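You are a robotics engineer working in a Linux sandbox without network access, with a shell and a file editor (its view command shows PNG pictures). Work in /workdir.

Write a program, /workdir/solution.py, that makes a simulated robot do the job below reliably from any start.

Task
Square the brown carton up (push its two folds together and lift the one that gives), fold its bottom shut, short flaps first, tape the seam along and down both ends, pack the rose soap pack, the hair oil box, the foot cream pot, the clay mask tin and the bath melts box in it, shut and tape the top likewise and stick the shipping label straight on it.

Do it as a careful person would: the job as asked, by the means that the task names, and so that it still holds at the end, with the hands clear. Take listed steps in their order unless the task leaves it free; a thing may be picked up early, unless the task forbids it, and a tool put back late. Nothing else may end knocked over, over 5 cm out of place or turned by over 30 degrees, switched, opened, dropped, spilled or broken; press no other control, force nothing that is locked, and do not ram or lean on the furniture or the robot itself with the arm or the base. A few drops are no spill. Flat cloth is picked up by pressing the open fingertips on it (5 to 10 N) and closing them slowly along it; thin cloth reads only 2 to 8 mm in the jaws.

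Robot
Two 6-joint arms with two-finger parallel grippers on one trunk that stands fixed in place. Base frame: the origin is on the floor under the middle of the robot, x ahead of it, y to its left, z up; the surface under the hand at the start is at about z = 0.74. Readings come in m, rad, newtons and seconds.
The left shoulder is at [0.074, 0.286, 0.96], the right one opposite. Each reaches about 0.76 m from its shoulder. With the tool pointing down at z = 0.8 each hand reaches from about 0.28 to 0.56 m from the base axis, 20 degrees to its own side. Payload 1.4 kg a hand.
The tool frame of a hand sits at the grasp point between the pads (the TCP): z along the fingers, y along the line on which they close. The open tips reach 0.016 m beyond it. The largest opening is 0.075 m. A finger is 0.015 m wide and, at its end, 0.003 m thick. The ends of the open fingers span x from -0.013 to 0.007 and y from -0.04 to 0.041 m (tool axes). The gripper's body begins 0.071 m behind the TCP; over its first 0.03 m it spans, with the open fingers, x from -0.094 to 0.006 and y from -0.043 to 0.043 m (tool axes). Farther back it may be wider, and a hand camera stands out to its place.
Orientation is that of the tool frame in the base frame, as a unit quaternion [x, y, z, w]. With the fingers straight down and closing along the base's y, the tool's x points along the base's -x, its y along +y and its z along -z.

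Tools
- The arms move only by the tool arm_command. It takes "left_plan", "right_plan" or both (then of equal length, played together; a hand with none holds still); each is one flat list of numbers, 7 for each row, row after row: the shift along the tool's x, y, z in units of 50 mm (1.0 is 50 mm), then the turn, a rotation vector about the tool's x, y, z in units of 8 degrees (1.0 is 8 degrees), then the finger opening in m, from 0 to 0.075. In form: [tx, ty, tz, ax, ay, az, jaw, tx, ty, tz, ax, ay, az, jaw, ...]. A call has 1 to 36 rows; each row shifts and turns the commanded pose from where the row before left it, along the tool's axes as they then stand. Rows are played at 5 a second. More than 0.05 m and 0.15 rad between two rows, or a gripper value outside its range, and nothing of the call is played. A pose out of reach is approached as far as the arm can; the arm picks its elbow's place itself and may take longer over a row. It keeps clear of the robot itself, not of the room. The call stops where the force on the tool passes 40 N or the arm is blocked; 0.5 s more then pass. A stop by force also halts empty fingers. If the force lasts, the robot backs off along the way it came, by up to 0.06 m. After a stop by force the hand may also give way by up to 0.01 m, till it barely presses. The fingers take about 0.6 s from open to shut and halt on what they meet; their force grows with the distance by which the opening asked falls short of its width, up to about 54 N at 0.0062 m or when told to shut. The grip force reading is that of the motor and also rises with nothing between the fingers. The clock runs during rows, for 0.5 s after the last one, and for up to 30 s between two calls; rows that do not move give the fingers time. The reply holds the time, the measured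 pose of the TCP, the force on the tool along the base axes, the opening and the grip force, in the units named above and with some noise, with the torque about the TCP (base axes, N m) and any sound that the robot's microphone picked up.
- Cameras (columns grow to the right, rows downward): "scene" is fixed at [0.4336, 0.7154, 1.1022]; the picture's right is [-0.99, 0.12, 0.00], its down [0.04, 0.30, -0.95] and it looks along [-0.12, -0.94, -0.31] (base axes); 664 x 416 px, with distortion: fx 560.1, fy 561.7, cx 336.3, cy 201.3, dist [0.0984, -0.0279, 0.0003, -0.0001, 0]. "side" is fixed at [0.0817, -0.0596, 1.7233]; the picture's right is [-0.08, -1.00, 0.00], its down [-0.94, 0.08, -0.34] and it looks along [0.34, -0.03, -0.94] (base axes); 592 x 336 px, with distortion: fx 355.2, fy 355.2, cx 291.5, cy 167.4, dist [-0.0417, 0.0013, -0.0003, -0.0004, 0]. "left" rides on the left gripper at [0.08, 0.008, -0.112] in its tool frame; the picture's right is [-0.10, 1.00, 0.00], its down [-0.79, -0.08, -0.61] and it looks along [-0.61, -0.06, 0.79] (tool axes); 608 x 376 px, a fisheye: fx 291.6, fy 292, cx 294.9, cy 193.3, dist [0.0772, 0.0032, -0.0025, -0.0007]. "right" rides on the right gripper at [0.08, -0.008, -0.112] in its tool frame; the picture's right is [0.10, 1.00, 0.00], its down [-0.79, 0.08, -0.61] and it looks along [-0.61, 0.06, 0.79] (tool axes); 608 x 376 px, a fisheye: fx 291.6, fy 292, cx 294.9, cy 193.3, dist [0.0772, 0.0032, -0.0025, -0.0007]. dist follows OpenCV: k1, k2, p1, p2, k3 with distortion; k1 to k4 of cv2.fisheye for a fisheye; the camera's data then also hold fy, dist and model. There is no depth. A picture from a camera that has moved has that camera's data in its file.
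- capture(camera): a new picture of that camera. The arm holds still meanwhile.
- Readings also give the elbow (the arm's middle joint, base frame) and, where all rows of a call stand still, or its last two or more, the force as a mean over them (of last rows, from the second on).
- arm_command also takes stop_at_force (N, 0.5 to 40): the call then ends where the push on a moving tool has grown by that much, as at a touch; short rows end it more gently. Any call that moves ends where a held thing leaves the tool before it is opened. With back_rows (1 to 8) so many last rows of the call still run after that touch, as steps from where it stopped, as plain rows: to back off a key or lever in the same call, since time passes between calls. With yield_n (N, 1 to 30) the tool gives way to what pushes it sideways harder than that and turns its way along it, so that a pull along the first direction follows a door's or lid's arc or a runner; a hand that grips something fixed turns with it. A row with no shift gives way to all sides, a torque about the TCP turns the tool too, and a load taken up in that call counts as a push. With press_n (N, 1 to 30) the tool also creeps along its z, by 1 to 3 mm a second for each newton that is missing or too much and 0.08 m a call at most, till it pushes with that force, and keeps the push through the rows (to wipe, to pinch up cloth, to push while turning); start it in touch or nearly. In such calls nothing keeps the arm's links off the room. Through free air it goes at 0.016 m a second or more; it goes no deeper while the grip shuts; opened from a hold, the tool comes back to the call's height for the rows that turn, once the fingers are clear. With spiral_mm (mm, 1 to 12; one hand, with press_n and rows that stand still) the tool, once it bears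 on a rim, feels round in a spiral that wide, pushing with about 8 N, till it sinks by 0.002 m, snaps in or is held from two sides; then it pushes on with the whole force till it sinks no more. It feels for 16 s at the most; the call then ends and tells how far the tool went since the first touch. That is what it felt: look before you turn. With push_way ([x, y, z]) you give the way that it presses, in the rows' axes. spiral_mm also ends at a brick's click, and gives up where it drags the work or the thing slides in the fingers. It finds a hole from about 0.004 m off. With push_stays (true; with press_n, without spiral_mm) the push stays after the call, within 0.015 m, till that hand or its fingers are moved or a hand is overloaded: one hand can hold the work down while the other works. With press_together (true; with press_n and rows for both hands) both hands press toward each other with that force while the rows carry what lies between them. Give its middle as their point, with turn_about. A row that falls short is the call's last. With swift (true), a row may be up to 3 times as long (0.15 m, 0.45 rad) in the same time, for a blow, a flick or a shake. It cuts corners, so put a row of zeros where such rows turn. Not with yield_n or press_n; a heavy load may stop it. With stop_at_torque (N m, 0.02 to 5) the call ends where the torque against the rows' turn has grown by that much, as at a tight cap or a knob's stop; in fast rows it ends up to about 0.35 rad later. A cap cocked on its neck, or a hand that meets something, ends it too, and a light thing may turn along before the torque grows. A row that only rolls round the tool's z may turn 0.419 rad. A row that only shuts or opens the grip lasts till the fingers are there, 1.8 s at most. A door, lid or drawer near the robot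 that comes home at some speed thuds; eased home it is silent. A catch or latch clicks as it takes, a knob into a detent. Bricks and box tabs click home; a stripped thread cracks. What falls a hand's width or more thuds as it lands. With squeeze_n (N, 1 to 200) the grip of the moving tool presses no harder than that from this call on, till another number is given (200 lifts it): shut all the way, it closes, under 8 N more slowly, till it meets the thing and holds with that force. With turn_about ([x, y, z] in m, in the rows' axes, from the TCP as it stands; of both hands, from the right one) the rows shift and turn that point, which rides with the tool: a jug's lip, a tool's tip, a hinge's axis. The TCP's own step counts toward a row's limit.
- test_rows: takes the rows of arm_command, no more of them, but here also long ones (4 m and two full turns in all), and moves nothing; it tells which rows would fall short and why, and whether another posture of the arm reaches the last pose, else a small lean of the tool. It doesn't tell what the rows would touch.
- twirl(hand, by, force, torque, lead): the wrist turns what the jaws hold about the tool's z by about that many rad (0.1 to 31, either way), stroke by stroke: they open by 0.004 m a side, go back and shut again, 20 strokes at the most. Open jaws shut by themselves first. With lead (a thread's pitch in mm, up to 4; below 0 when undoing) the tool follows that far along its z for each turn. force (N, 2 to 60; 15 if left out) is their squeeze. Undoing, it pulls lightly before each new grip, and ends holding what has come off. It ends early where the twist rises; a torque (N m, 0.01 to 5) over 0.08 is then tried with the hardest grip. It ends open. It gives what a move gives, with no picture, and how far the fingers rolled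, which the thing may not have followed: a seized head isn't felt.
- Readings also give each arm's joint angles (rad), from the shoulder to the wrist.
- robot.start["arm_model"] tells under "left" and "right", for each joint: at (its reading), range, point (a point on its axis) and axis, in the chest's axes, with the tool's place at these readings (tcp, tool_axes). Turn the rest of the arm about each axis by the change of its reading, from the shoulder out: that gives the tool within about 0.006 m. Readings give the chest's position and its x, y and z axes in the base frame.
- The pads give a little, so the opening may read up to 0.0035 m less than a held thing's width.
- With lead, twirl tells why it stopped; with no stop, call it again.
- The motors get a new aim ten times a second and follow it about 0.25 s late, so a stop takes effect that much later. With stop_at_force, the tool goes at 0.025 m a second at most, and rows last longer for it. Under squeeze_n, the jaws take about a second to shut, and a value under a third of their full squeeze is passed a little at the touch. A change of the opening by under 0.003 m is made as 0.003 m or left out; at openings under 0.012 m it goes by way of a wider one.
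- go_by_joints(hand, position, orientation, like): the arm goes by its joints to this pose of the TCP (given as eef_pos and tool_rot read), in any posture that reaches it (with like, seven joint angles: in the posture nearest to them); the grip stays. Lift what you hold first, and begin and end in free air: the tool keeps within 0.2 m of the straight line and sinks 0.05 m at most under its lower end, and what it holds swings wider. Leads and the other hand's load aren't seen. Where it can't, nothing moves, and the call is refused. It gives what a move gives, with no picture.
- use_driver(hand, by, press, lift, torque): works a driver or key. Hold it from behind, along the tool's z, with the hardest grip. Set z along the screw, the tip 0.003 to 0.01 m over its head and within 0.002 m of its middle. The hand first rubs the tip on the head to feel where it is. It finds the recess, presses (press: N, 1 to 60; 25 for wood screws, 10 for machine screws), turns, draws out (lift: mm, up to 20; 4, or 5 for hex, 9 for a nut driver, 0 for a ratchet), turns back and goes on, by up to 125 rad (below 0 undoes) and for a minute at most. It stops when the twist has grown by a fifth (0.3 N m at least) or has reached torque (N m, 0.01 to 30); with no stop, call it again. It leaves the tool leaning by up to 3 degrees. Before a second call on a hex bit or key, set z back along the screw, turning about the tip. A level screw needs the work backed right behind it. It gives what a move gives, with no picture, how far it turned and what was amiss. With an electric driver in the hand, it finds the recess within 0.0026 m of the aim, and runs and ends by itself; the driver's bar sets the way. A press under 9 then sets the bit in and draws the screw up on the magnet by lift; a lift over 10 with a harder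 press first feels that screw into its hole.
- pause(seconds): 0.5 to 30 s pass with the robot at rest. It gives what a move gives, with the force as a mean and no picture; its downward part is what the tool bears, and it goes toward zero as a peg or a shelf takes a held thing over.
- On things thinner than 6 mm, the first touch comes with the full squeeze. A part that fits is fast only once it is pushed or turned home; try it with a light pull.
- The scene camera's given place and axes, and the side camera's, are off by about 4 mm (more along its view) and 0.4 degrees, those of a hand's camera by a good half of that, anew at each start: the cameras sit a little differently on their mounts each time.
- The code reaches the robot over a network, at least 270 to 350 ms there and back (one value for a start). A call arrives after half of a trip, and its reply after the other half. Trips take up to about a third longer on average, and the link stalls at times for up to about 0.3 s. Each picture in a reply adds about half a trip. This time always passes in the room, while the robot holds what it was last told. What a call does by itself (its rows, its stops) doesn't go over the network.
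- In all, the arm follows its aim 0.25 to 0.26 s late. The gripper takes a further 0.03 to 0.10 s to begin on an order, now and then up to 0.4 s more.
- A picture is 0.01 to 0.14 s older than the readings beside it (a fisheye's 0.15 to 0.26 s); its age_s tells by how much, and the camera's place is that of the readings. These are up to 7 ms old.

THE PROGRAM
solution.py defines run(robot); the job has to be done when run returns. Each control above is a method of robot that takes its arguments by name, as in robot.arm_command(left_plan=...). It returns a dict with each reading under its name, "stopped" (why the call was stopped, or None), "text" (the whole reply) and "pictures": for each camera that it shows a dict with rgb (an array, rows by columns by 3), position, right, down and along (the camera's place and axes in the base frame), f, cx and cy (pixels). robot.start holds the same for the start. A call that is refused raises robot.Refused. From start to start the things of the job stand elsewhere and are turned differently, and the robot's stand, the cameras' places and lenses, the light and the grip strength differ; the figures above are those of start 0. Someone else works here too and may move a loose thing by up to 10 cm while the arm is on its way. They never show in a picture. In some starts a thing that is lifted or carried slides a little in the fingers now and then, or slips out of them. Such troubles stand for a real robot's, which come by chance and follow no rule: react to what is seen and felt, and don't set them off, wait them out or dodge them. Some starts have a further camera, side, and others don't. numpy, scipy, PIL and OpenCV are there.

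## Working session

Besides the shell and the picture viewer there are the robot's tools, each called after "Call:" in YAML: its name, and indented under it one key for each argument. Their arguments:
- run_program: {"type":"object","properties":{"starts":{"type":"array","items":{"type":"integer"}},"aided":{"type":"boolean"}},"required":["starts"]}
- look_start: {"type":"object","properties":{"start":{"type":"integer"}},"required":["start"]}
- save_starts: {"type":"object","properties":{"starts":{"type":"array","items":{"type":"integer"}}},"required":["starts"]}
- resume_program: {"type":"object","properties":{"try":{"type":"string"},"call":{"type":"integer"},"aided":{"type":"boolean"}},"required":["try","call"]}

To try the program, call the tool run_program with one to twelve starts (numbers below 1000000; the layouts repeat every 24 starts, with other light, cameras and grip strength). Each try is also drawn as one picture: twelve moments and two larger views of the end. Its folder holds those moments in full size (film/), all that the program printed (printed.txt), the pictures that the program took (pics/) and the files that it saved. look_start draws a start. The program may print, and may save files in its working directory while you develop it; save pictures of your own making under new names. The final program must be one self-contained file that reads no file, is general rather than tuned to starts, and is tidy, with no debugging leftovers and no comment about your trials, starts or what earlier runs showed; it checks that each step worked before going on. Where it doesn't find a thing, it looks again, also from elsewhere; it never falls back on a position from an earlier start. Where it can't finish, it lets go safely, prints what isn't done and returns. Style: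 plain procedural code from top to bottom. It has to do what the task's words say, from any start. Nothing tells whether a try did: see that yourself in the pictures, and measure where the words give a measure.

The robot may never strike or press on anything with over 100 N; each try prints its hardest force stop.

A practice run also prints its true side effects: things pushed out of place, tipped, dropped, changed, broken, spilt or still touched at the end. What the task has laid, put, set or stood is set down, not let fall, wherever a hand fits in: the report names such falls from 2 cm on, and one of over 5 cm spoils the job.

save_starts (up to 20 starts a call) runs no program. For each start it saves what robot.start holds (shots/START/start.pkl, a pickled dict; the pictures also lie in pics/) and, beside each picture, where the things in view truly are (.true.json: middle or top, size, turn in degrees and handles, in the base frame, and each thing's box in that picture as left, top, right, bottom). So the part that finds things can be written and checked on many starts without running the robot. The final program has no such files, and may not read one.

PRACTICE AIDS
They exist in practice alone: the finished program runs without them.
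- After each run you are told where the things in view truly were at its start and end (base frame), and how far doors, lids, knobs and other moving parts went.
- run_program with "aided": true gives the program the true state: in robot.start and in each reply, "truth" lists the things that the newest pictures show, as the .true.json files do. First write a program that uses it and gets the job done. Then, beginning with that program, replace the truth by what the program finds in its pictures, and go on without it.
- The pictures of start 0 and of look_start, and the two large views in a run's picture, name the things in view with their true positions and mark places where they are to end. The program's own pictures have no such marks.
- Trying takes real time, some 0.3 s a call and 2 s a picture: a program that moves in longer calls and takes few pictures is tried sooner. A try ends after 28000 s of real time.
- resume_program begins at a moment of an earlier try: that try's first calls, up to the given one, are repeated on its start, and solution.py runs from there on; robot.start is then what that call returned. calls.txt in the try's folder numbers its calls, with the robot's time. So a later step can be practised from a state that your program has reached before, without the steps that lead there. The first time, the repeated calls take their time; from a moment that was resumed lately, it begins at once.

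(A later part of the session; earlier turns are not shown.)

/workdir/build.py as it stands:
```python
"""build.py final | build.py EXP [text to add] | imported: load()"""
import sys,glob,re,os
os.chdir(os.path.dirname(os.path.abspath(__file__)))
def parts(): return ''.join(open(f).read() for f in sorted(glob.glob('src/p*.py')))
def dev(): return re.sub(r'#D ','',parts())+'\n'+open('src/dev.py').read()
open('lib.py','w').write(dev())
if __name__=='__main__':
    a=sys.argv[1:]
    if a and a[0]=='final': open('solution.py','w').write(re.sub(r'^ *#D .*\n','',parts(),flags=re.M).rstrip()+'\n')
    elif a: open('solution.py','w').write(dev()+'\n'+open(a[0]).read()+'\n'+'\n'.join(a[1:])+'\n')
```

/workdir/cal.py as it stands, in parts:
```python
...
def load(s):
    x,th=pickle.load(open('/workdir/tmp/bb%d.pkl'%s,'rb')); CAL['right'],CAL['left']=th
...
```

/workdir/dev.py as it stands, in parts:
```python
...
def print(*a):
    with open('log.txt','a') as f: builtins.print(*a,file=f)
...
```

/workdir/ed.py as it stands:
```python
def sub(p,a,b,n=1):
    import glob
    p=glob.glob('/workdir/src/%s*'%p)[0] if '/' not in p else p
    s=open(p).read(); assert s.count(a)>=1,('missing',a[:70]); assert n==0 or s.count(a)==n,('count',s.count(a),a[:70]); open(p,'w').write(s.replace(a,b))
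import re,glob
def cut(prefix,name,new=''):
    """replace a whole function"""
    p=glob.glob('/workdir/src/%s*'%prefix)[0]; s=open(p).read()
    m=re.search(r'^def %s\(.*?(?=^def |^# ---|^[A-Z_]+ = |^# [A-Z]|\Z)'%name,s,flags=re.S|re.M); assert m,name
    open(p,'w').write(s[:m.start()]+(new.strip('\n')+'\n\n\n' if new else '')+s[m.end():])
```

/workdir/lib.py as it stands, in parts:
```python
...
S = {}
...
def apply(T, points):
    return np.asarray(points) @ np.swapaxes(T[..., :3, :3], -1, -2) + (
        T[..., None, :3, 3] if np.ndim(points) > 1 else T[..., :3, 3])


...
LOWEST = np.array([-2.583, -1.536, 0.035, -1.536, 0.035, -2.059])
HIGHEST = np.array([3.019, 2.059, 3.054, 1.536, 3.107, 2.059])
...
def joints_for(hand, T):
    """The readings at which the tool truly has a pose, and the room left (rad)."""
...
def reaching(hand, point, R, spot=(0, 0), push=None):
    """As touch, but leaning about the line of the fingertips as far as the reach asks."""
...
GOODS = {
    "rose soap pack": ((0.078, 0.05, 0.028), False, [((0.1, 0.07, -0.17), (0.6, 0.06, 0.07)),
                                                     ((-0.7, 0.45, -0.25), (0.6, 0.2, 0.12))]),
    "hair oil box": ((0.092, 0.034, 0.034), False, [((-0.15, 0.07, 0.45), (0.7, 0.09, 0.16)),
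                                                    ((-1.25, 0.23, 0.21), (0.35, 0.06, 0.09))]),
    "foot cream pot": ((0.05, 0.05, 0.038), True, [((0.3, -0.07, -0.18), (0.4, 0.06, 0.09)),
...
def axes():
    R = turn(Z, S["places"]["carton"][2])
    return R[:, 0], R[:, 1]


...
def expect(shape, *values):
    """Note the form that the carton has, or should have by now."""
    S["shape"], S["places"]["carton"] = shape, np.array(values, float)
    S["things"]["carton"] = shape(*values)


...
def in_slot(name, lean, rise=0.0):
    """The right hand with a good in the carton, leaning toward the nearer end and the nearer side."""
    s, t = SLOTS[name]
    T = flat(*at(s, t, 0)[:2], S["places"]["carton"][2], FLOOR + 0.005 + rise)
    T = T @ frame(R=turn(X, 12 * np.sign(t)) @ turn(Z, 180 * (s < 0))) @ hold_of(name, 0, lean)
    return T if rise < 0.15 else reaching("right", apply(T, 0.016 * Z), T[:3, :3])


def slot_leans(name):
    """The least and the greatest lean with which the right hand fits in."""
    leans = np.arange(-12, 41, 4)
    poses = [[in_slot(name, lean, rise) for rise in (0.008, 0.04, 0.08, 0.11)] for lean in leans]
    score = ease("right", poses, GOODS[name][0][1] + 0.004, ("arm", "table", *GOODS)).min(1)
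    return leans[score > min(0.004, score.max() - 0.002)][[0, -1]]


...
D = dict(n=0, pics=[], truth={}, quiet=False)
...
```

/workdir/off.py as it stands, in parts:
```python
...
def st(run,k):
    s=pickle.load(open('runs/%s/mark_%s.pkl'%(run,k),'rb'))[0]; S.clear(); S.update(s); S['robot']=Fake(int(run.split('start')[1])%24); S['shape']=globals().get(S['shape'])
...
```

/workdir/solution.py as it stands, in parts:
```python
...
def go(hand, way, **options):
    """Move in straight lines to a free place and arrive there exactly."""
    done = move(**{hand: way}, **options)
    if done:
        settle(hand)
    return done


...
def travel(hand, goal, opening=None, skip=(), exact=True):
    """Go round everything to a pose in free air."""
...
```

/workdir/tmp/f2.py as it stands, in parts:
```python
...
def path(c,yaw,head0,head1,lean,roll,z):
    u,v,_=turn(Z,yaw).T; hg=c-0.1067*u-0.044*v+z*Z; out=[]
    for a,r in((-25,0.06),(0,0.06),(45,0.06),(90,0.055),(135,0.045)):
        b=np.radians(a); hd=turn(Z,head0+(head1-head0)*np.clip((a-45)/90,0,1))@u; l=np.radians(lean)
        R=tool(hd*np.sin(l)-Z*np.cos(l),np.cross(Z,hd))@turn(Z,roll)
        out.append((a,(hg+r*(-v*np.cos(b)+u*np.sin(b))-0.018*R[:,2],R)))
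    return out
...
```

View /workdir/runs/117_start123/film.png

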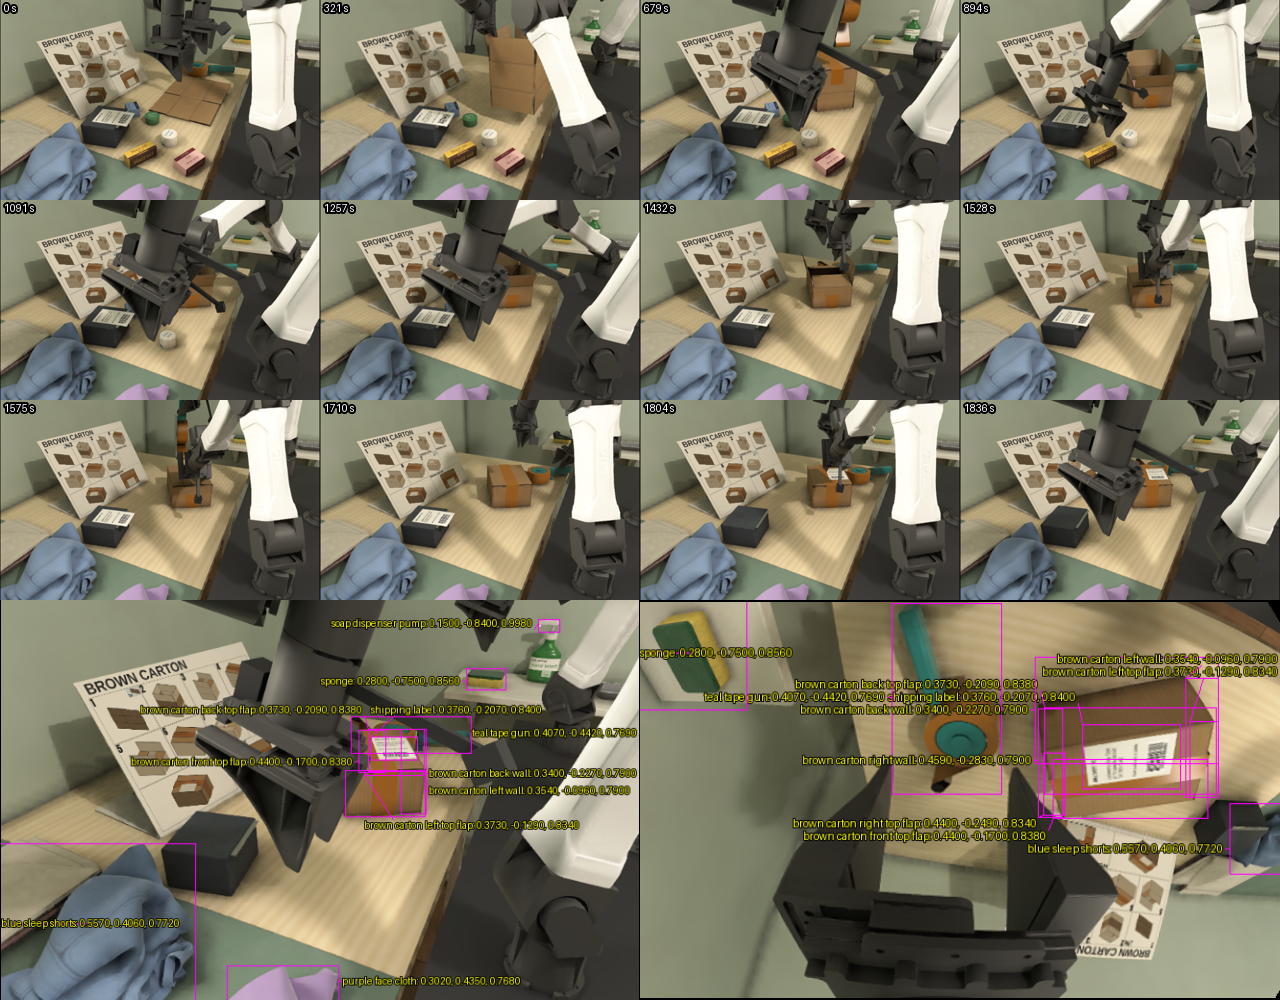

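```bash
cd /workdir; grep "found rose" runs/114_start107/log.txt; grep -v "#D" src/p9f_pack.py; grep -n "def choose" -A22 src/p*.py | cut -d- -f3-;  grep -n "def go(" -A18 src/p*.py | cut -d- -f3-; ls runs/117_start123/pics | grep png | sort -n | grep -v side | sed 's/.png//; s/scene/s/; s/left/L/; s/right/R/; s/_//' | awk '$1+0>520 && $1+0<800' | tr '\n' ' '
```

```text
found rose soap pack [ 0.308  0.184 91.999] 0.41 
# ---------------------------------------------------------------------- packing

SLOTS = {"rose soap pack": (0.053, 0.031), "hair oil box": (-0.046, 0.038),
         "foot cream pot": (-0.065, -0.03), "clay mask tin": (-0.004, -0.028),
         "bath melts box": (0.061, -0.033)}
FLOOR = TABLE + 0.009


def spreader(k, angle, reach=0.055):
    """Shut fingers on the inner face of a short flap."""
    hand, R = ("left", from_left(24)) if k == LEFT else ("right", from_near(8))
    middle, inward = hinge(k)
    normal = cos(angle) * inward - sin(angle) * Z
    point = middle + reach * (sin(angle) * inward + cos(angle) * Z) + 0.003 * normal
    return reaching(hand, point, R, (0.007 * (k == LEFT), 0), -4 * (angle < 0) * normal)


def near_flap_grip(angle, reach=0.055):
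    u, v = axes()
    along = cos(angle) * Z + sin(angle) * v
    return frame(hinge(NEAR)[0] + 0.04 * u + reach * along, pointing(-along, -u))


def spread_long_flaps():
    """With the far flap in the left hand, bend both long flaps outward."""
    def bend(*parts):
        move([turned(held, hinge(FAR)[0], axes()[0], -40 * part) for part in parts],
             [near_flap_grip(-16 * part) for part in parts], step=0.012)

    held = turned(S["aim"]["left"], hinge(FAR)[0], axes()[0], -flap_angles()[FAR])
    travel("right", near_flap_grip(flap_angles()[NEAR], 0.12), 0.05, exact=False)
    go("right", near_flap_grip(flap_angles()[NEAR]))
    grip("right", 0.0)
    bend(0.33, 0.67, 1)
    wait(5)
    bend(0.55)
    grip("right", 0.03)
    move(right=near_flap_grip(-9, 0.13))
    let_flap_go()
    see_flaps(HANDS, near=(-16, 0), far=(-30, -6))


def spread_short_flaps():
    """Bend the short flaps outward, to make room for a hand in the carton."""
    approach(lambda: {"left": spreader(LEFT, 8, 0.12), "right": spreader(RIGHT, 8, 0.12)}, 0.0)
    move(spreader(LEFT, 15), spreader(RIGHT, 15))
    settle(*HANDS)
    move(*[[spreader(k, angle) for angle in range(0, -65, -16)] for k in (LEFT, RIGHT)], step=0.012)
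    wait(5)
    move(*[[spreader(k, -45), spreader(k, -15, 0.07), spreader(k, -10, 0.13)] for k in (LEFT, RIGHT)])
    see_flaps(HANDS, left=(-62, -14), right=(-62, -14))


def hold_of(name, spin, lean, short=0.0):
    """The hand on a good, in the good's frame: turned about it, leaning, and short of its middle."""
    height = GOODS[name][0][2]
    low = max(0.3 * height, 0.008 + 0.008 * abs(sin(lean)), 0.033 + 0.085 * sin(lean) - 0.135 * cos(lean))
    tip = np.array([(0.62 * height - low) * np.tan(np.radians(lean)) - short, 0, low])
    return flat(0, 0, spin) @ tip_at(tip, pointing(sin(lean) * X - cos(lean) * Z, -X))


def spins_of(name):
    (length, _, _), is_round, _ = GOODS[name]
    return range(0, 360, 20 if is_round else 90 if length < 0.06 else 180)


def span_of(name, hold):
    """How wide a good is between the jaws."""
    (length, across, _), is_round, _ = GOODS[name]
    along, sideways = np.abs(hold[:2, 1])
    if is_round:
        return length
    return min(length * along + across * sideways, (across + 0.035 * along) / (sideways + 1e-6))


def squared(name, hold):
    """What a hold becomes when the shutting jaws turn the good square to them."""
    skew = 0 if GOODS[name][1] else wrap(heading(hold @ frame(R=turn(Z, 90))), 90)
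    return flat(0, 0, -skew) @ hold


def good_balls(name, hold):
    (length, across, height), is_round, _ = GOODS[name]
    x, y = (length - height) / 2, (across - height) / 2
    middles = ring(0, 0, height / 2, x, y, 6) if is_round else grid([-x, 0, x], [-y, y], [height / 2])
    return put(inverse(hold), np.c_[middles, np.full(6, height / 2)])


def hover(T, rise=0.06):
    return shifted(T, rise * Z - 0.3 * rise * T[..., :3, 2])


def taking_ease(hand, name, places, holds, opening=None):
    """How comfortably a hand takes a good from each place (x, y, yaw) with each hold."""
    poses = flat(*np.transpose(places), TABLE)[:, None] @ np.array(holds)
    poses = np.stack([poses, hover(poses)], -3)
    q, room = joints_for(hand, poses)
    score = 0.2 * room.min(-1)
    some = score > -0.01
    if some.any():
        opening = min(OPEN, GOODS[name][0][1] + 0.024) if opening is None else opening
        gaps = clearance(hand, q[some], opening, (name, "table", "arm")).min(-1)
        cameras = apply(poses[some][:, 0], [0.085, 0, -0.119])[:, 2] - 0.022 - TABLE
        body = block_gap(put(poses[some], hand_balls(opening and OPEN)), ROBOT_FRAME).min(-1) - 0.009
        score[some] = np.min([score[some], gaps, cameras, body], 0)
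    return score


def in_slot(name, lean, rise=0.0):
    """The right hand with a good in the carton, leaning toward the nearer end and the nearer side."""
    s, t = SLOTS[name]
    T = flat(*at(s, t, 0)[:2], S["places"]["carton"][2], FLOOR + 0.005 + rise)
    T = T @ frame(R=turn(X, 12 * np.sign(t)) @ turn(Z, 180 * (s < 0))) @ hold_of(name, 0, lean)
    return T if rise < 0.15 else reaching("right", apply(T, 0.016 * Z), T[:3, :3])


def slot_leans(name):
    """The least and the greatest lean with which the right hand fits in."""
    leans = np.arange(-12, 41, 4)
    poses = [[in_slot(name, lean, rise) for rise in (0.008, 0.04, 0.08, 0.11)] for lean in leans]
    score = ease("right", poses, GOODS[name][0][1] + 0.004, ("arm", "table", *GOODS)).min(1)
    return leans[score > min(0.004, score.max() - 0.002)][[0, -1]]


def holds_for(name, leans, spins=None):
    return [hold_of(name, spin, lean) for lean in leans for spin in spins or spins_of(name)]


def any_holds(name):
    """All holds on a good, the better ones first."""
    leans = 15, 0, 30, 40, 47, 54
    if GOODS[name][1]:
        return holds_for(name, leans)
    holds = [hold_of(name, spin + skew, lean, short) for skew in (0, 12, -12, 24, -24)
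             for short in (0, 0.21 * GOODS[name][0][0]) for lean in leans for spin in spins_of(name)]
    return [hold for hold in holds if span_of(name, hold) < 0.066]


def best_ease(hand, name, holds):
    return taking_ease(hand, name, [S["places"][name]], holds).max()


def free_spots(name, hands, leans):
    """Free places for a good, and how comfortably some hand could take it from there."""
    (length, across, _), is_round, _ = GOODS[name]
    spots = grid(np.arange(S["edge"] + 0.05, 0.6, 0.022), np.arange(min(0.23, S["left side"] - 0.03), -0.3, -0.022))
    radius = np.hypot(length, 0 if is_round else across) / 2
    balls = np.c_[spots, np.full((len(spots), 2), [TABLE + 0.03, radius])][:, None]
    margin = block_gap(balls, S["things"]["carton"])
    free = (block_gap(balls, all_but(name)) > 0.012) & (margin > 0.015)
    places = np.array([(*spot, yaw) for spot in spots[free] for yaw in range(0, 360, 30)]).reshape(-1, 3)
    holds = holds_for(name, leans, [0])
    rating = np.max([taking_ease(hand, name, places, holds).max(1) for hand in hands], 0)
    margin = np.minimum(0.35 * margin, 0.25 * (S["left side"] - spots[:, 1]))
    rating = np.minimum(rating, margin[free].repeat(12)).reshape(-1, *((12, 1) if is_round else (2, 6)))
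    return places, np.broadcast_to(rating.max(1, keepdims=True), rating.shape).ravel()


def plan_shift(name, places, rating, holds, opening=None):
    """How comfortably a good can be brought to one of some rated places, and how: hand, hold, place."""
    rating = np.minimum(rating, 0.02) - 0.005 * np.hypot(*(places - S["places"][name])[:, :2].T)
    best = (-1.0, None)
    for hand in HANDS:
        taking = taking_ease(hand, name, [S["places"][name]], holds, opening)[0].clip(max=0.018)
        taking -= 0.004 * np.arange(len(holds)) / len(holds)
        for k in np.argsort(-taking)[:10]:
            some = rating > best[0] + 0.001
            if taking[k] > best[0] + 0.001 and some.any():
                laid = squared(name, holds[k]) if opening is None else holds[k]
                score = np.minimum(taking_ease(hand, name, places[some], [laid], opening)[:, 0], rating[some])
                if min(score.max(), taking[k]) > best[0]:
                    best = min(score.max(), taking[k]), (hand, holds[k], places[some][score.argmax()])
    return best


def finger_holds(name, way):
    """Shut fingers that move a good along a way: from behind it, or nearly upright on its top."""
    top, way = GOODS[name][0][2], turn(Z, -S["places"][name][2]) @ unit(way)
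    holds = []
    for behind, leans in ((True, (25, 45, 58, 68)), (False, (10, 28))):
        for roll, lean in grid((0, 60, -60), leans):
            R = turn(Z, np.arange(0, 360, 20)) @ pointing(sin(lean) * X - cos(lean) * Z, -X) @ turn(Z, roll)
            if not behind:
                holds += list(tip_at((top + 0.005) * Z - 0.22 * GOODS[name][0][1] * way, R))
                continue
            spots = (top - 0.004) * Z - np.arange(0.022, 0.08, 0.003)[:, None, None] * way
            options = frame(spots - R @ [0, 0, 0.016 - 0.009 / cos(lean)], R)
            gaps = block_gap(put(options, hand_balls(0.0)[:30]), good_blocks(name, 0, 0, 0, 0))
            holds += list(options[(gaps > 0.001).argmax(0), range(len(R))])
    return holds


def plan_drag(name):
    """As plan_shift, for a fingertip that moves a good over the table to where it can be gripped."""
    here, best = S["places"][name], (-1.0, None)
    for way in ring(0, 0, 0, 1, 1, 16):
        ways = np.outer([0.035, 0.06, 0.09], way)
        passing = flat(*(here + np.linspace(0.4, 1, 4)[:, None, None] * ways).T, TABLE)
        free = block_gap(put(passing, good_balls(name, np.eye(4))), all_but(name)).min(1) > 0.004
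        places = here + ways
        places = places[free & (places[:, 0] > S["edge"] + 0.05) & (places[:, 1] < S["left side"] - 0.02)]
        if len(places):
            rating = np.min([np.max([taking_ease(hand, name, places + off * X, any_holds(name)).max(1)
                                     for hand in HANDS], 0) for off in (0, 0.012)], 0)
            if rating.max() > best[0]:
                best = max(best, plan_shift(name, places, rating, finger_holds(name, way), 0.0),
                           key=lambda each: each[0])
    return best


def plan_bringing(name, spots):
    """A shift of a good to one of some spots, or what makes room to grip it: ease, step and how."""
    score, how = plan_shift(name, *spots, any_holds(name))
    if score > 0.004 or max(best_ease(hand, name, any_holds(name)) for hand in HANDS) > 0.005:
        return score, shift_good, how
    dragged, way = plan_drag(name)
    beside = apply(inverse(flat(*S["places"]["label"])), S["places"][name] * [1, 1, 0])
    if max(score, dragged) < 0 and np.hypot(*beside[:2]) < 0.17 and "feeder pushed" not in S:
        return 0.0, push_feeder, [-np.sign(beside[1])]
    return (dragged, drag_good, way) if dragged > score + 0.002 else (score, shift_good, how)


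def plan_gathering(name):
    """The step that a good needs now, if it would be hard to reach beside the open carton."""
    things, place = dict(S["things"]), S["places"]["carton"]
    S["lower"] = (90, 90, 90, 90)
    first = standing(*work_place(0.38), 90, 0, 0, 0, 0)
    future = standing(*work_place(0.42, 0.08), 90, -8, -40, -22, -40)
    S["things"] = {key: things[key] for key in things if key not in GOODS} | {"carton": future}
    balls = put(flat(*S["places"][name], TABLE), good_balls(name, np.eye(4)))
    spots = None
    if (block_gap(balls, first + future + flat_carton(*place[:3])) < 0.008
            or max(best_ease(hand, name, any_holds(name)) for hand in HANDS) < 0.008):
        S["things"] = things | {"carton": first + future + flat_carton(*place[:3])}
        spots = free_spots(name, HANDS, (15, 35))
    S["things"], S["lower"] = things, (0, 0, 0, 0)
    return plan_bringing(name, spots) if spots else (0.0, None, None)


def packing_holds(name):
    least, most = slot_leans(name)
    return holds_for(name, (*np.linspace(least, most, 3)[[1, 0, 2]], most + 6, least - 6))


def plan_packing(name):
    """How comfortably a good can be taken for packing, and the step that it needs first."""
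    best = best_ease("right", name, packing_holds(name)), None, None
    if best[0] < 0.008:
        other = plan_bringing(name, free_spots(name, ["right"], slot_leans(name)))
        if other[0] > best[0] + 0.002:
            return other
    return best


def take_good(hand, name, holds):
    """Pick a good up with the best of some holds, and tell which."""
    chosen, needed = [], min(0.001, best_ease(hand, name, holds) - 0.005)

    def hovers():
        score = np.minimum(taking_ease(hand, name, [S["places"][name]], holds)[0], 0.012)
        if score.max() < needed:
            raise Failed("the %s has been moved to a tight place" % name)
        chosen[:] = [holds[np.argmax(score - 0.004 * np.arange(len(holds)) / len(holds))]]
        return {hand: hover(flat(*S["places"][name], TABLE) @ chosen[0], 0.07)}

    for _ in range(3):
        approach(hovers, OPEN, name)
        hovers()
        hold = chosen[0]
        T = flat(*S["places"][name], TABLE) @ hold
        travel(hand, hover(T, 0.045), min(OPEN, span_of(name, hold) + 0.024))
        go(hand, T, step=0.015)
        grip(hand, 0.0, 25)
        if min(abs(width(hand) + 0.001 - size) for size in GOODS[name][0]) < 0.006:
            del S["things"][name]
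            hold = squared(name, hold)
            S["load"] = name, hand, hold
            carry(hand, good_balls(name, hold), 0.8)
            move(**{hand: hover(T, 0.07)})
            return hold
        grip(hand, OPEN)
        move(**{hand: hover(T, 0.07)})
    raise Failed("the %s cannot be gripped" % name)


def set_down(hand, T, wider):
    """Lower what is held till it stands, near a pose, and open the fingers by some more."""
    go(hand, shifted(T, 0.012 * Z), step=0.015)
    for _ in range(2):
        if pose(hand)[2, 3] > T[2, 3] + 0.003:
            feel(hand, (T[2, 3] - 0.008 - pose(hand)[2, 3]) * Z, 8)
    S["load"] = None
    carry(hand)
    grip(hand, min(OPEN, width(hand) + wider))


def lay_good(name, hand, hold, place):
    T = flat(*place, TABLE) @ hold
    travel(hand, hover(T, 0.06), exact=False)
    set_down(hand, T, 0.02)
    remember(name, place)
    move(**{hand: hover(T, 0.07)})


def shift_good(name, hand, hold, place):
    park(OTHER[hand])
    lay_good(name, hand, take_good(hand, name, [hold]), place)


def drag_good(name, hand, hold, place):
    way = place - S["places"][name]
    park(OTHER[hand])
    travel(hand, hover(flat(*S["places"][name], TABLE) @ hold), 0.0, exact=False)
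    if see_thing(name, hand):
        return
    T = flat(*S["places"][name], TABLE) @ hold
    tip = apply(T, 0.016 * Z)
    down = 8 * Z * (tip[2] > TABLE + GOODS[name][0][2])
    go(hand, shifted(T, 0.75e-3 * down))
    move(**{hand: [loaded(hand, T, -down, tip),
                   loaded(hand, shifted(T, way), 3 * unit(way) - down, tip + way)]}, step=0.008)
    move(**{hand: [shifted(T, 0.9 * way + 0.01 * Z), hover(shifted(T, 0.9 * way))]})
    remember(name, S["places"][name] + way)
    see_thing(name, hand)


def push_feeder(_, side):
    """Push the label feeder a little to its left (1) or right (-1), for room beside it."""
    def pushing(swing, lean, roll):
        T = flat(*S["places"]["label"], TABLE)
        way = T[:3, :3] @ turn(Z, side * swing)[:, 0]
        R = pointing(sin(lean) * way - cos(lean) * Z, -way) @ turn(Z, roll)
        return [tip_at(apply(T, [0.03, -side * away, up]), R) for away, up in ((0.095, 0.11), (0.085, 0.05))]

    S["feeder pushed"] = True
    hand = "right" if side > 0 else "left"
    park(OTHER[hand])
    how, room = choose(hand, pushing, grid([60, 90, 30], [45, 35, 60], [0, 40, -40]), 0.0, enough=0.008)
    if room > 0:
        above, beside = pushing(*how)
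        travel(hand, above, 0.0)
        go(hand, beside)
        way = side * flat(*S["places"]["label"])[:3, 1]
        move(**{hand: loaded(hand, shifted(beside, 0.046 * way), 2 * way, beside[:3, 3])}, step=0.006)
        move(**{hand: [beside, above]})
        remember("label", S["places"]["label"] + 0.028 * way)
        see_thing("label", hand)


def gather_goods():
    """Bring the goods that the standing carton would cut off to better places."""
    if S["lost"]:
        see_thing(S["lost"])
    for name in sorted(GOODS, key=lambda name: -S["places"][name][0]):
        for _ in range(3):
            score, step, how = plan_gathering(name)
            if not how or score < -0.005:
                break
            step(name, *how)
            if step is shift_good:
                break


def open_for_packing():
    hold_upright(0.42, 0.08)
    spread_long_flaps()
    spread_short_flaps()


def fell_in(name):
    """Whether a good that was lost over the open carton is gone from the table."""
    s, t, _ = apply(inverse(flat(*S["places"]["carton"][:3])), S["places"][name] * [1, 1, 0])
    if abs(s) > HALF_LENGTH + 0.04 or abs(t) > HALF_WIDTH + 0.02:
        return False
    try:
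        see_thing(name)
    except Failed:
        del S["things"][name]
    return name not in S["things"]


def pack_good(name):
    if name not in S["things"] or fell_in(name):
        return
    if S["lost"] == name:
        see_thing(name)
    for _ in range(4):
        score, step, how = plan_packing(name)
        if score < -0.006:
            raise Failed("the %s is out of reach" % name)
        if not how:
            break
        step(name, *how)
    park("left")
    hold = take_good("right", name, packing_holds(name))
    lean = -np.degrees(np.arcsin(hold[2, 0]))
    lean = np.clip(lean, *slot_leans(name))
    travel("right", in_slot(name, lean, 0.19), exact=False)
    see_carton("right")
    go("right", in_slot(name, lean, 0.18))
    go("right", [in_slot(name, lean, rise) for rise in (0.11, 0.055)])
    T = in_slot(name, lean)
    if width("right") < 0.02:
        raise Slipped("the %s has left the fingers" % name)
    set_down("right", T, 0.008)
    move(right=[shifted(T, -0.035 * T[:3, 2]), *[in_slot(name, lean, rise) for rise in (0.07, 0.11, 0.18)]])


src/p2_world.py:119:def choose(hand, poses_of, options, opening=None, skip=(), enough=0.015):
    """The first option whose poses are all comfortable, or else the best one."""
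    best, chosen = -np.inf, None
    for option in options:
        poses = np.array(poses_of(*option))
        if joints_for(hand, poses)[1].min() * 0.1 <= best:
            continue
        score = ease(hand, poses, opening, skip).min()
        if score > best + 0.001:
            best, chosen = score, tuple(option)
        if best >= enough:
            break
    #D log("choose", hand, poses_of.__name__, np.array(chosen), "ease %.3f" % best)
    return chosen, best



src/p9a_square.py:19:def choose_stop(leans):
    def stop_poses(*how):
        return [fold_stop(*how, -0.115, 0.01), fold_stop(*how, -0.128, 0.04), fold_stop(*how, -0.135, 0.1)]

    return choose("left", stop_poses, grid([15, 0, 30, -15, 45], [-0.02, 0.02, -0.045, 0.04], leans),
                  0, ("carton", "table", "arm"), 0.012)[0]


src/p9a_square.py:27:def choose_lifter():
    def lifter_poses(*how):
        return [fold_lifter(*how, s, z) for s, z in ((0.262, 0.01), (0.26, 0.08), (0.18, 0.13))]

    return choose("right", lifter_poses, grid([0, 35], [20, 35, 5], [-0.01, -0.035, 0.02]),
                  0, ("carton", "table", "arm"), 0.008)


def make_way_for_lifter():
    """Slide the tape gun aside if it lies too close to the right fold."""
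    place, best, goal = S["places"]["gun"], choose_lifter()[1], None
    for nearer, right in grid([0, 0.04], [0.025, 0.045]):
        remember("gun", swung(place, 0, nearer, -right))
        if best < 0.003 and ease("right", handle_grip(S["places"]["gun"], False), 0.04, ("gun", "table")) > 0:
            score = choose_lifter()[1]
            if score > best + 0.003:
                best, goal = score, S["places"]["gun"]
    remember("gun", place)
    if goal is not None:
        shift_gun(goal)


def crack_open(level):

src/p9d_tape.py:202:def choose_holder():
    """The gun's slope at the left end, and the way to hold the lid that leaves it most room."""
    options = grid([-0.02, -0.05, -0.085], [0.8, 1.3], [0.6, 1.0, 1.4], [0, -25, -50])
    q, room = joints_for("left", np.array([lid_holder(*how) for how in options]))
    left, found = arm_balls("left", q, 0.0), []
    elbow = np.c_[true_chain("left", q)[1][:, 2], np.full(len(q), 0.078)][:, None]
    room = np.minimum(0.2 * room, block_gap(left, all_but("carton")) + 0.005)
    for slope in (33, 24, 15):
        poses = np.array([roller_at(s, z, slope) for s, z in ((-0.085, 0.012), (-0.125, 0.012), (-0.125, -0.05))]
                         + [roller_at(-0.115, -0.05, 54)])
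        right, spare = joints_for("right", poses)
        arm, laden = (arm_balls("right", right, with_load=load).reshape(-1, 4) for load in (False, True))
        score = np.min([room, ball_gap(left, laden), ball_gap(left, arm) - 0.02, ball_gap(elbow, arm) - 0.02], 0)
        score = np.minimum(score, min(0.2 * spare.min(), block_gap(arm, ROBOT_FRAME) + 0.015, 0.025))
        found.append((score.max(), slope, options[score.argmax()]))
    #D log("holder", [(round(float(a), 3), b, c) for a, b, c in found])
    return max(found, key=lambda each: each[0] + 0.0003 * each[1])[1:]


def hold_lid(how):
    """Press on the lid, and keep the fingertips from dragging the carton along."""
    travel("left", lid_holder(*how, 0.03), 0.0, exact=False)
    go("left", lid_holder(*how, 0.008))
src/p3_motion.py:169:def go(hand, way, **options):
    """Move in straight lines to a free place and arrive there exactly."""
    done = move(**{hand: way}, **options)
    if done:
        settle(hand)
    return done


def slide(hand, by, **options):
    return move(**{hand: shifted(S["aim"][hand], by)}, **options)


def touch(hand, point, R, spot=(0, 0), push=None):
    """The pose that puts a spot of the fingers' end on a point, and makes it push."""
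    T = tip_at(point, R, *spot)
    return T if push is None else loaded(hand, T, push, point)


def reaching(hand, point, R, spot=(0, 0), push=None):
529s 531R 543s 545R 557s 559s 562s 564R 583s 586s 588R 607s 610s 612R 629s 632s 634R 651s 654s 656R 674s 677s 679R 687s 689R 703s 705R 707s 710s 712R 719s 721R 736s 738L 756s 758R 768s 770R 787s 789L 790R 796s 798L 799R 
```

```bash
cd /workdir; python3 - <<'E'
import glob,os,json
from PIL import Image, ImageDraw
t=[]
for s,lo,hi in ((123,575,730),(124,75,150)):
    fs=sorted((int(os.path.basename(f).split('_')[0]),f) for f in glob.glob(f'runs/117_start{s}/pics/*_right.png'))
    for n,f in fs:
        if lo<=n<=hi:
            im=Image.open(f).convert('RGB').resize((304,188)); p=json.load(open(f[:-4]+'.json'))['position']
            ImageDraw.Draw(im).text((2,2),f'{s} {n} '+' '.join('%.2f'%x for x in p),fill=(255,255,0)); t.append(im)
sheet=Image.new('RGB',(304*5,188*((len(t)+4)//5)))
for k,im in enumerate(t): sheet.paste(im,(304*(k%5),188*(k//5)))
sheet.save('tmp/a.png')
E
```

```text
(no output)
```

View /workdir/tmp/a.png

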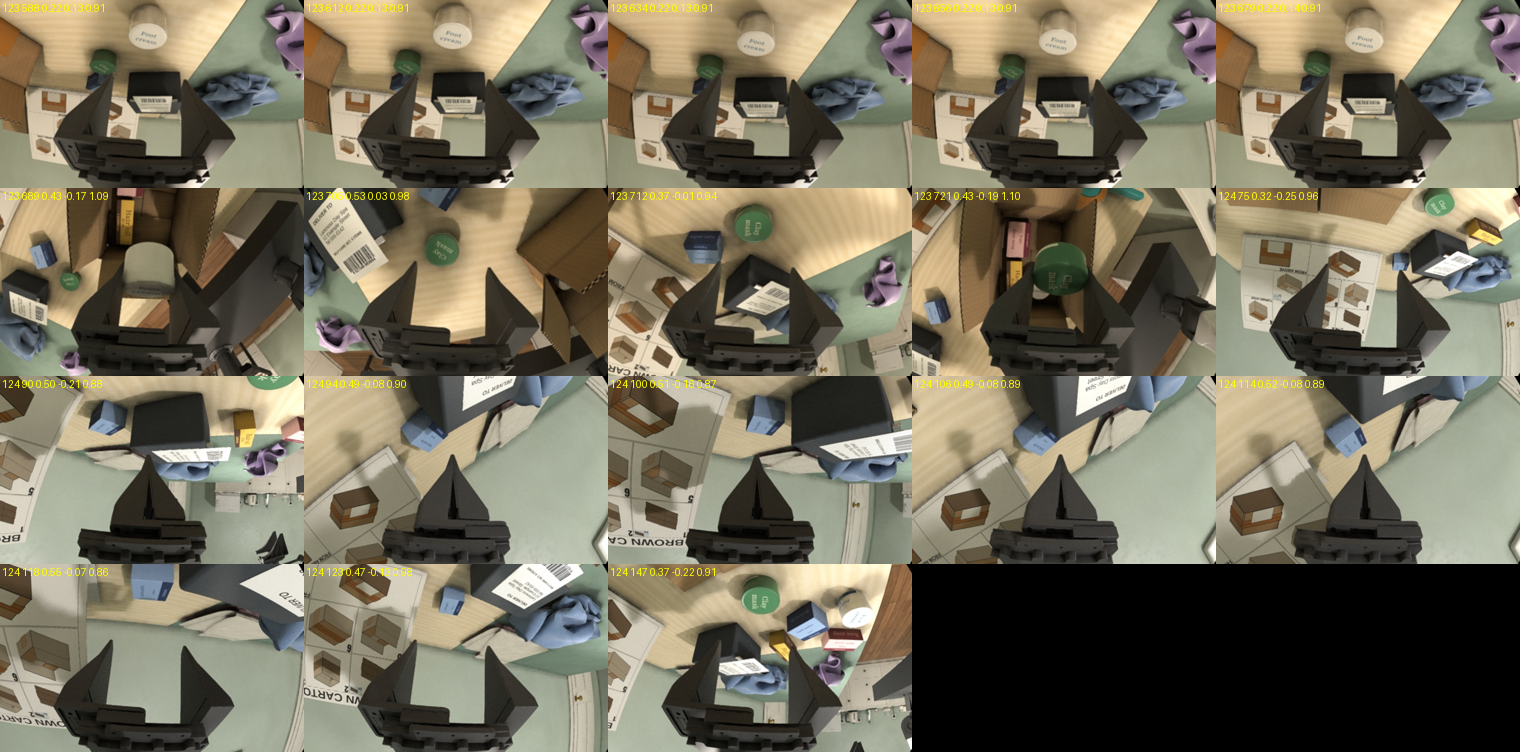

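```bash
cd /workdir; grep -n "def reaching" -A14 src/p3_motion.py | cut -d- -f2-; cat > tmp/rep3.py <<'E'
import sys; sys.path.insert(0,'/workdir')
from off import *
st('114_start104','9')
D['quiet']=True; D['stdout']=0
v=S['places']['carton'].copy()
for xy in ((0.406,-0.188,-61),(0.42,-0.2,-58),(0.40,-0.18,-66)):
    v[:3]=xy; expect(standing,*v)
    for name in GOODS:
        a,b=slot_leans(name); L=np.linspace(a,b,9)
        print(xy,name[:5],a,b,[joints_for('right',np.array([in_slot(name,l,r) for l in L]))[1].round(2) for r in (0.19,0.11)])
E
OMP_NUM_THREADS=1 timeout 60 python3 tmp/rep3.py
```

```text
187:def reaching(hand, point, R, spot=(0, 0), push=None):
    """As touch, but leaning about the line of the fingertips as far as the reach asks."""
    leans = np.arange(-40, 41)
    options = turn(R[:, 1], leans) @ R
    room = joints_for(hand, tip_at(point, options, *spot))[1]
    best = np.argmax(np.minimum(room, 0.1) - 0.001 * np.abs(leans))
    return touch(hand, point, options[best], spot, push)


def feel(hand, way, push=7):
    """Go along a way until something is touched. Tells whether it was."""
    return not slide(hand, way, step=0.005, stop_at_force=push)


def grip(hand, opening, squeeze=200):
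(0.406, -0.188, -61) rose  24 28 [array([0.55, 0.56, 0.56, 0.56, 0.56, 0.56, 0.56, 0.57, 0.57]), array([0.73, 0.73, 0.73, 0.72, 0.72, 0.71, 0.71, 0.71, 0.7 ])]
(0.406, -0.188, -61) hair  20 24 [array([0.36, 0.35, 0.35, 0.34, 0.34, 0.33, 0.33, 0.32, 0.32]), array([0.36, 0.36, 0.35, 0.35, 0.34, 0.33, 0.33, 0.32, 0.32])]
(0.406, -0.188, -61) foot  32 40 [array([-0.03, -0.03, -0.03, -0.03, -0.03, -0.03, -0.03, -0.03, -0.03]), array([0.22, 0.21, 0.21, 0.2 , 0.2 , 0.19, 0.19, 0.18, 0.17])]
(0.406, -0.188, -61) clay  0 12 [array([0.06, 0.05, 0.05, 0.05, 0.05, 0.05, 0.05, 0.05, 0.05]), array([0.3 , 0.29, 0.29, 0.28, 0.27, 0.27, 0.26, 0.25, 0.24])]
(0.406, -0.188, -61) bath  28 32 [array([0.11, 0.11, 0.11, 0.12, 0.12, 0.12, 0.12, 0.12, 0.13]), array([0.41, 0.42, 0.42, 0.42, 0.42, 0.42, 0.42, 0.43, 0.43])]
(0.42, -0.2, -58) rose  24 28 [array([0.58, 0.58, 0.59, 0.59, 0.59, 0.6 , 0.6 , 0.6 , 0.61]), array([0.83, 0.83, 0.82, 0.82, 0.82, 0.81, 0.81, 0.81, 0.8 ])]
(0.42, -0.2, -58) hair  20 24 [array([0.25, 0.25, 0.24, 0.24, 0.23, 0.23, 0.22, 0.21, 0.21]), array([0.25, 0.25, 0.24, 0.24, 0.23, 0.23, 0.22, 0.21, 0.21])]
(0.42, -0.2, -58) foot  32 40 [array([-0.01, -0.01, -0.01, -0.01, -0.02, -0.02, -0.02, -0.02, -0.02]), array([0.15, 0.14, 0.14, 0.13, 0.12, 0.11, 0.11, 0.1 , 0.09])]
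(0.42, -0.2, -58) clay  0 12 [array([0.1, 0.1, 0.1, 0.1, 0.1, 0.1, 0.1, 0.1, 0.1]), array([0.29, 0.28, 0.27, 0.26, 0.25, 0.24, 0.23, 0.22, 0.21])]
(0.42, -0.2, -58) bath  28 32 [array([0.15, 0.15, 0.16, 0.16, 0.16, 0.17, 0.17, 0.18, 0.18]), array([0.45, 0.46, 0.46, 0.46, 0.47, 0.47, 0.47, 0.48, 0.48])]
(0.4, -0.18, -66) rose  24 28 [array([0.51, 0.51, 0.51, 0.51, 0.51, 0.51, 0.51, 0.51, 0.51]), array([0.61, 0.61, 0.6 , 0.6 , 0.6 , 0.59, 0.59, 0.58, 0.58])]
(0.4, -0.18, -66) hair  20 24 [array([0.45, 0.45, 0.45, 0.45, 0.45, 0.45, 0.45, 0.45, 0.44]), array([0.48, 0.48, 0.47, 0.47, 0.46, 0.46, 0.45, 0.45, 0.45])]
(0.4, -0.18, -66) foot  32 40 [array([-0.01, -0.01, -0.01, -0.01, -0.01, -0.01, -0.01, -0.01, -0.01]), array([0.29, 0.29, 0.29, 0.28, 0.28, 0.28, 0.27, 0.27, 0.27])]
(0.4, -0.18, -66) clay  0 12 [array([-0.  , -0.  , -0.  , -0.  , -0.  , -0.01, -0.01, -0.01, -0.01]), array([0.3 , 0.29, 0.29, 0.29, 0.28, 0.28, 0.28, 0.27, 0.27])]
(0.4, -0.18, -66) bath  28 32 [array([0.05, 0.05, 0.05, 0.05, 0.05, 0.05, 0.05, 0.05, 0.05]), array([0.35, 0.35, 0.35, 0.35, 0.35, 0.35, 0.36, 0.36, 0.36])]
```

```bash
cd /workdir; cat > tmp/rep3.py <<'E'
import sys; sys.path.insert(0,'/workdir')
from off import *
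for run in ('114_start104','114_start100','114_start118'):
  st(run,'9')
  D['quiet']=True; D['stdout']=0
  v=S['places']['carton'].copy()
  for xy in ((0.406,-0.188,-61),(0.39,-0.18,-64)):
    v[:3]=xy; expect(standing,*v); u,w=axes()
    for name in ('foot cream pot','clay mask tin'):
        a,b=slot_leans(name); T=in_slot(name,(a+b)/2,0.12); tip=apply(T,0.016*Z)+0.07*Z
        print(run,xy,name[:4],{k:round(float(joints_for('right',reaching('right',tip+d,T[:3,:3]))[1]),2) for k,d in dict(o=0*Z,u=.02*u,mu=-.02*u,v=.02*w,v4=.04*w,mv=-.02*w,dn=-.015*Z).items()}, np.degrees(joints_for('right',reaching('right',tip,T[:3,:3]))[0]).round())
print(np.degrees(LOWEST),np.degrees(HIGHEST))
E
OMP_NUM_THREADS=1 timeout 60 python3 tmp/rep3.py
```

```text
114_start104 (0.406, -0.188, -61) foot {'o': -0.03, 'u': -0.02, 'mu': -0.02, 'v': -0.07, 'v4': -0.11, 'mv': 0.0, 'dn': 0.03} [ 33.  22.  81.  85.  78. -88.]
114_start104 (0.406, -0.188, -61) clay {'o': 0.05, 'u': 0.09, 'mu': 0.02, 'v': 0.02, 'v4': -0.02, 'mv': 0.07, 'dn': 0.1} [ 38.  23.  89.  80. 111. -82.]
114_start104 (0.39, -0.18, -64) foot {'o': -0.0, 'u': -0.01, 'mu': 0.02, 'v': -0.03, 'v4': -0.08, 'mv': 0.03, 'dn': 0.06} [ 27.  19.  84.  83.  63. -91.]
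114_start104 (0.39, -0.18, -64) clay {'o': 0.02, 'u': 0.04, 'mu': 0.0, 'v': -0.01, 'v4': -0.05, 'mv': 0.04, 'dn': 0.08} [ 33.  20.  86.  82.  96. -85.]
114_start100 (0.406, -0.188, -61) foot {'o': -0.04, 'u': -0.03, 'mu': -0.04, 'v': -0.08, 'v4': -0.14, 'mv': -0.01, 'dn': 0.02} [ 34.  25.  77.  89.  85. -84.]
114_start100 (0.406, -0.188, -61) clay {'o': 0.06, 'u': 0.1, 'mu': 0.02, 'v': 0.03, 'v4': -0.01, 'mv': 0.09, 'dn': 0.1} [ 39.  26.  87.  84. 117. -77.]
114_start100 (0.39, -0.18, -64) foot {'o': -0.02, 'u': -0.03, 'mu': -0.0, 'v': -0.06, 'v4': -0.11, 'mv': 0.01, 'dn': 0.04} [ 28.  22.  80.  88.  69. -86.]
114_start100 (0.39, -0.18, -64) clay {'o': 0.02, 'u': 0.05, 'mu': -0.01, 'v': -0.02, 'v4': -0.06, 'mv': 0.04, 'dn': 0.07} [ 35.  23.  84.  86. 102. -80.]
114_start118 (0.406, -0.188, -61) foot {'o': -0.04, 'u': -0.03, 'mu': -0.04, 'v': -0.08, 'v4': -0.14, 'mv': -0.01, 'dn': 0.02} [ 33.  24.  77.  89.  82. -84.]
114_start118 (0.406, -0.188, -61) clay {'o': 0.06, 'u': 0.1, 'mu': 0.02, 'v': 0.03, 'v4': -0.01, 'mv': 0.09, 'dn': 0.1} [ 38.  26.  88.  83. 115. -78.]
114_start118 (0.39, -0.18, -64) foot {'o': -0.03, 'u': -0.03, 'mu': -0.01, 'v': -0.07, 'v4': -0.11, 'mv': 0.0, 'dn': 0.03} [ 27.  22.  80.  88.  67. -87.]
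114_start118 (0.39, -0.18, -64) clay {'o': 0.02, 'u': 0.05, 'mu': -0.01, 'v': -0.02, 'v4': -0.06, 'mv': 0.04, 'dn': 0.07} [ 34.  23.  84.  86. 100. -80.]
[-147.995  -88.006    2.005  -88.006    2.005 -117.972] [172.976 117.972 174.981  88.006 178.018 117.972]
```

```bash
cd /workdir; cat > e1.py <<'E'
from ed import sub,cut
sub('p9f_', '''    travel("right", in_slot(name, lean, 0.19), exact=False)
''', '''    top = next((rise for rise in (0.19, 0.18)
                if joints_for("right", in_slot(name, lean, rise))[1] > -0.06), 0.17)
    travel("right", in_slot(name, lean, top), exact=False)
''')
sub('p9f_', '''    go("right", in_slot(name, lean, 0.18))
''', '''    go("right", in_slot(name, lean, top - 0.01))
''')
sub('p9z_', 'while mishaps < 6:', 'while mishaps < 8:')
E
python3 e1.py; python3 build.py; (OMP_NUM_THREADS=1 timeout 70 python3 dry.py 3 | cut -c1-300 | tail -5) & (OMP_NUM_THREADS=1 timeout 70 python3 dry.py 10 | cut -c1-300 | tail -5); wait; python3 build.py final; python3 -m py_compile solution.py; diff final_v1.py solution.py; cp solution.py final_v2.py
```

```text
10 t=1002  p:soap 0.016 sh-l, p:melts 0.015 sh-l | crack_open l:mask1; lean_over l:mask0
3 t=997  p:oil 0.018 sh-l, p:melts 0.012 sh-l | let_flap_go arms24
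977a978
> GLARING_WOOD = [((0.27, -0.11, -0.07), (0.15, 0.04, 0.05))]
988a990
>                                                    ((0.35, -0.13, -0.26), (0.2, 0.03, 0.04)),
1076c1078,1079
<     return (lambda x, y, yaw: good_blocks(name, x, y, yaw), [(body, colours, 0.65), (around, WOOD, 0.35)],
---
>     return (lambda x, y, yaw: good_blocks(name, x, y, yaw),
>             [(body, colours, 0.65), (around, WOOD + GLARING_WOOD, 0.35)],
2730c2733,2735
<     travel("right", in_slot(name, lean, 0.19), exact=False)
---
>     top = next((rise for rise in (0.19, 0.18)
>                 if joints_for("right", in_slot(name, lean, rise))[1] > -0.06), 0.17)
>     travel("right", in_slot(name, lean, top), exact=False)
2732c2737
<     go("right", in_slot(name, lean, 0.18))
---
>     go("right", in_slot(name, lean, top - 0.01))
2879c2884
<     while mishaps < 6:
---
>     while mishaps < 8:
```

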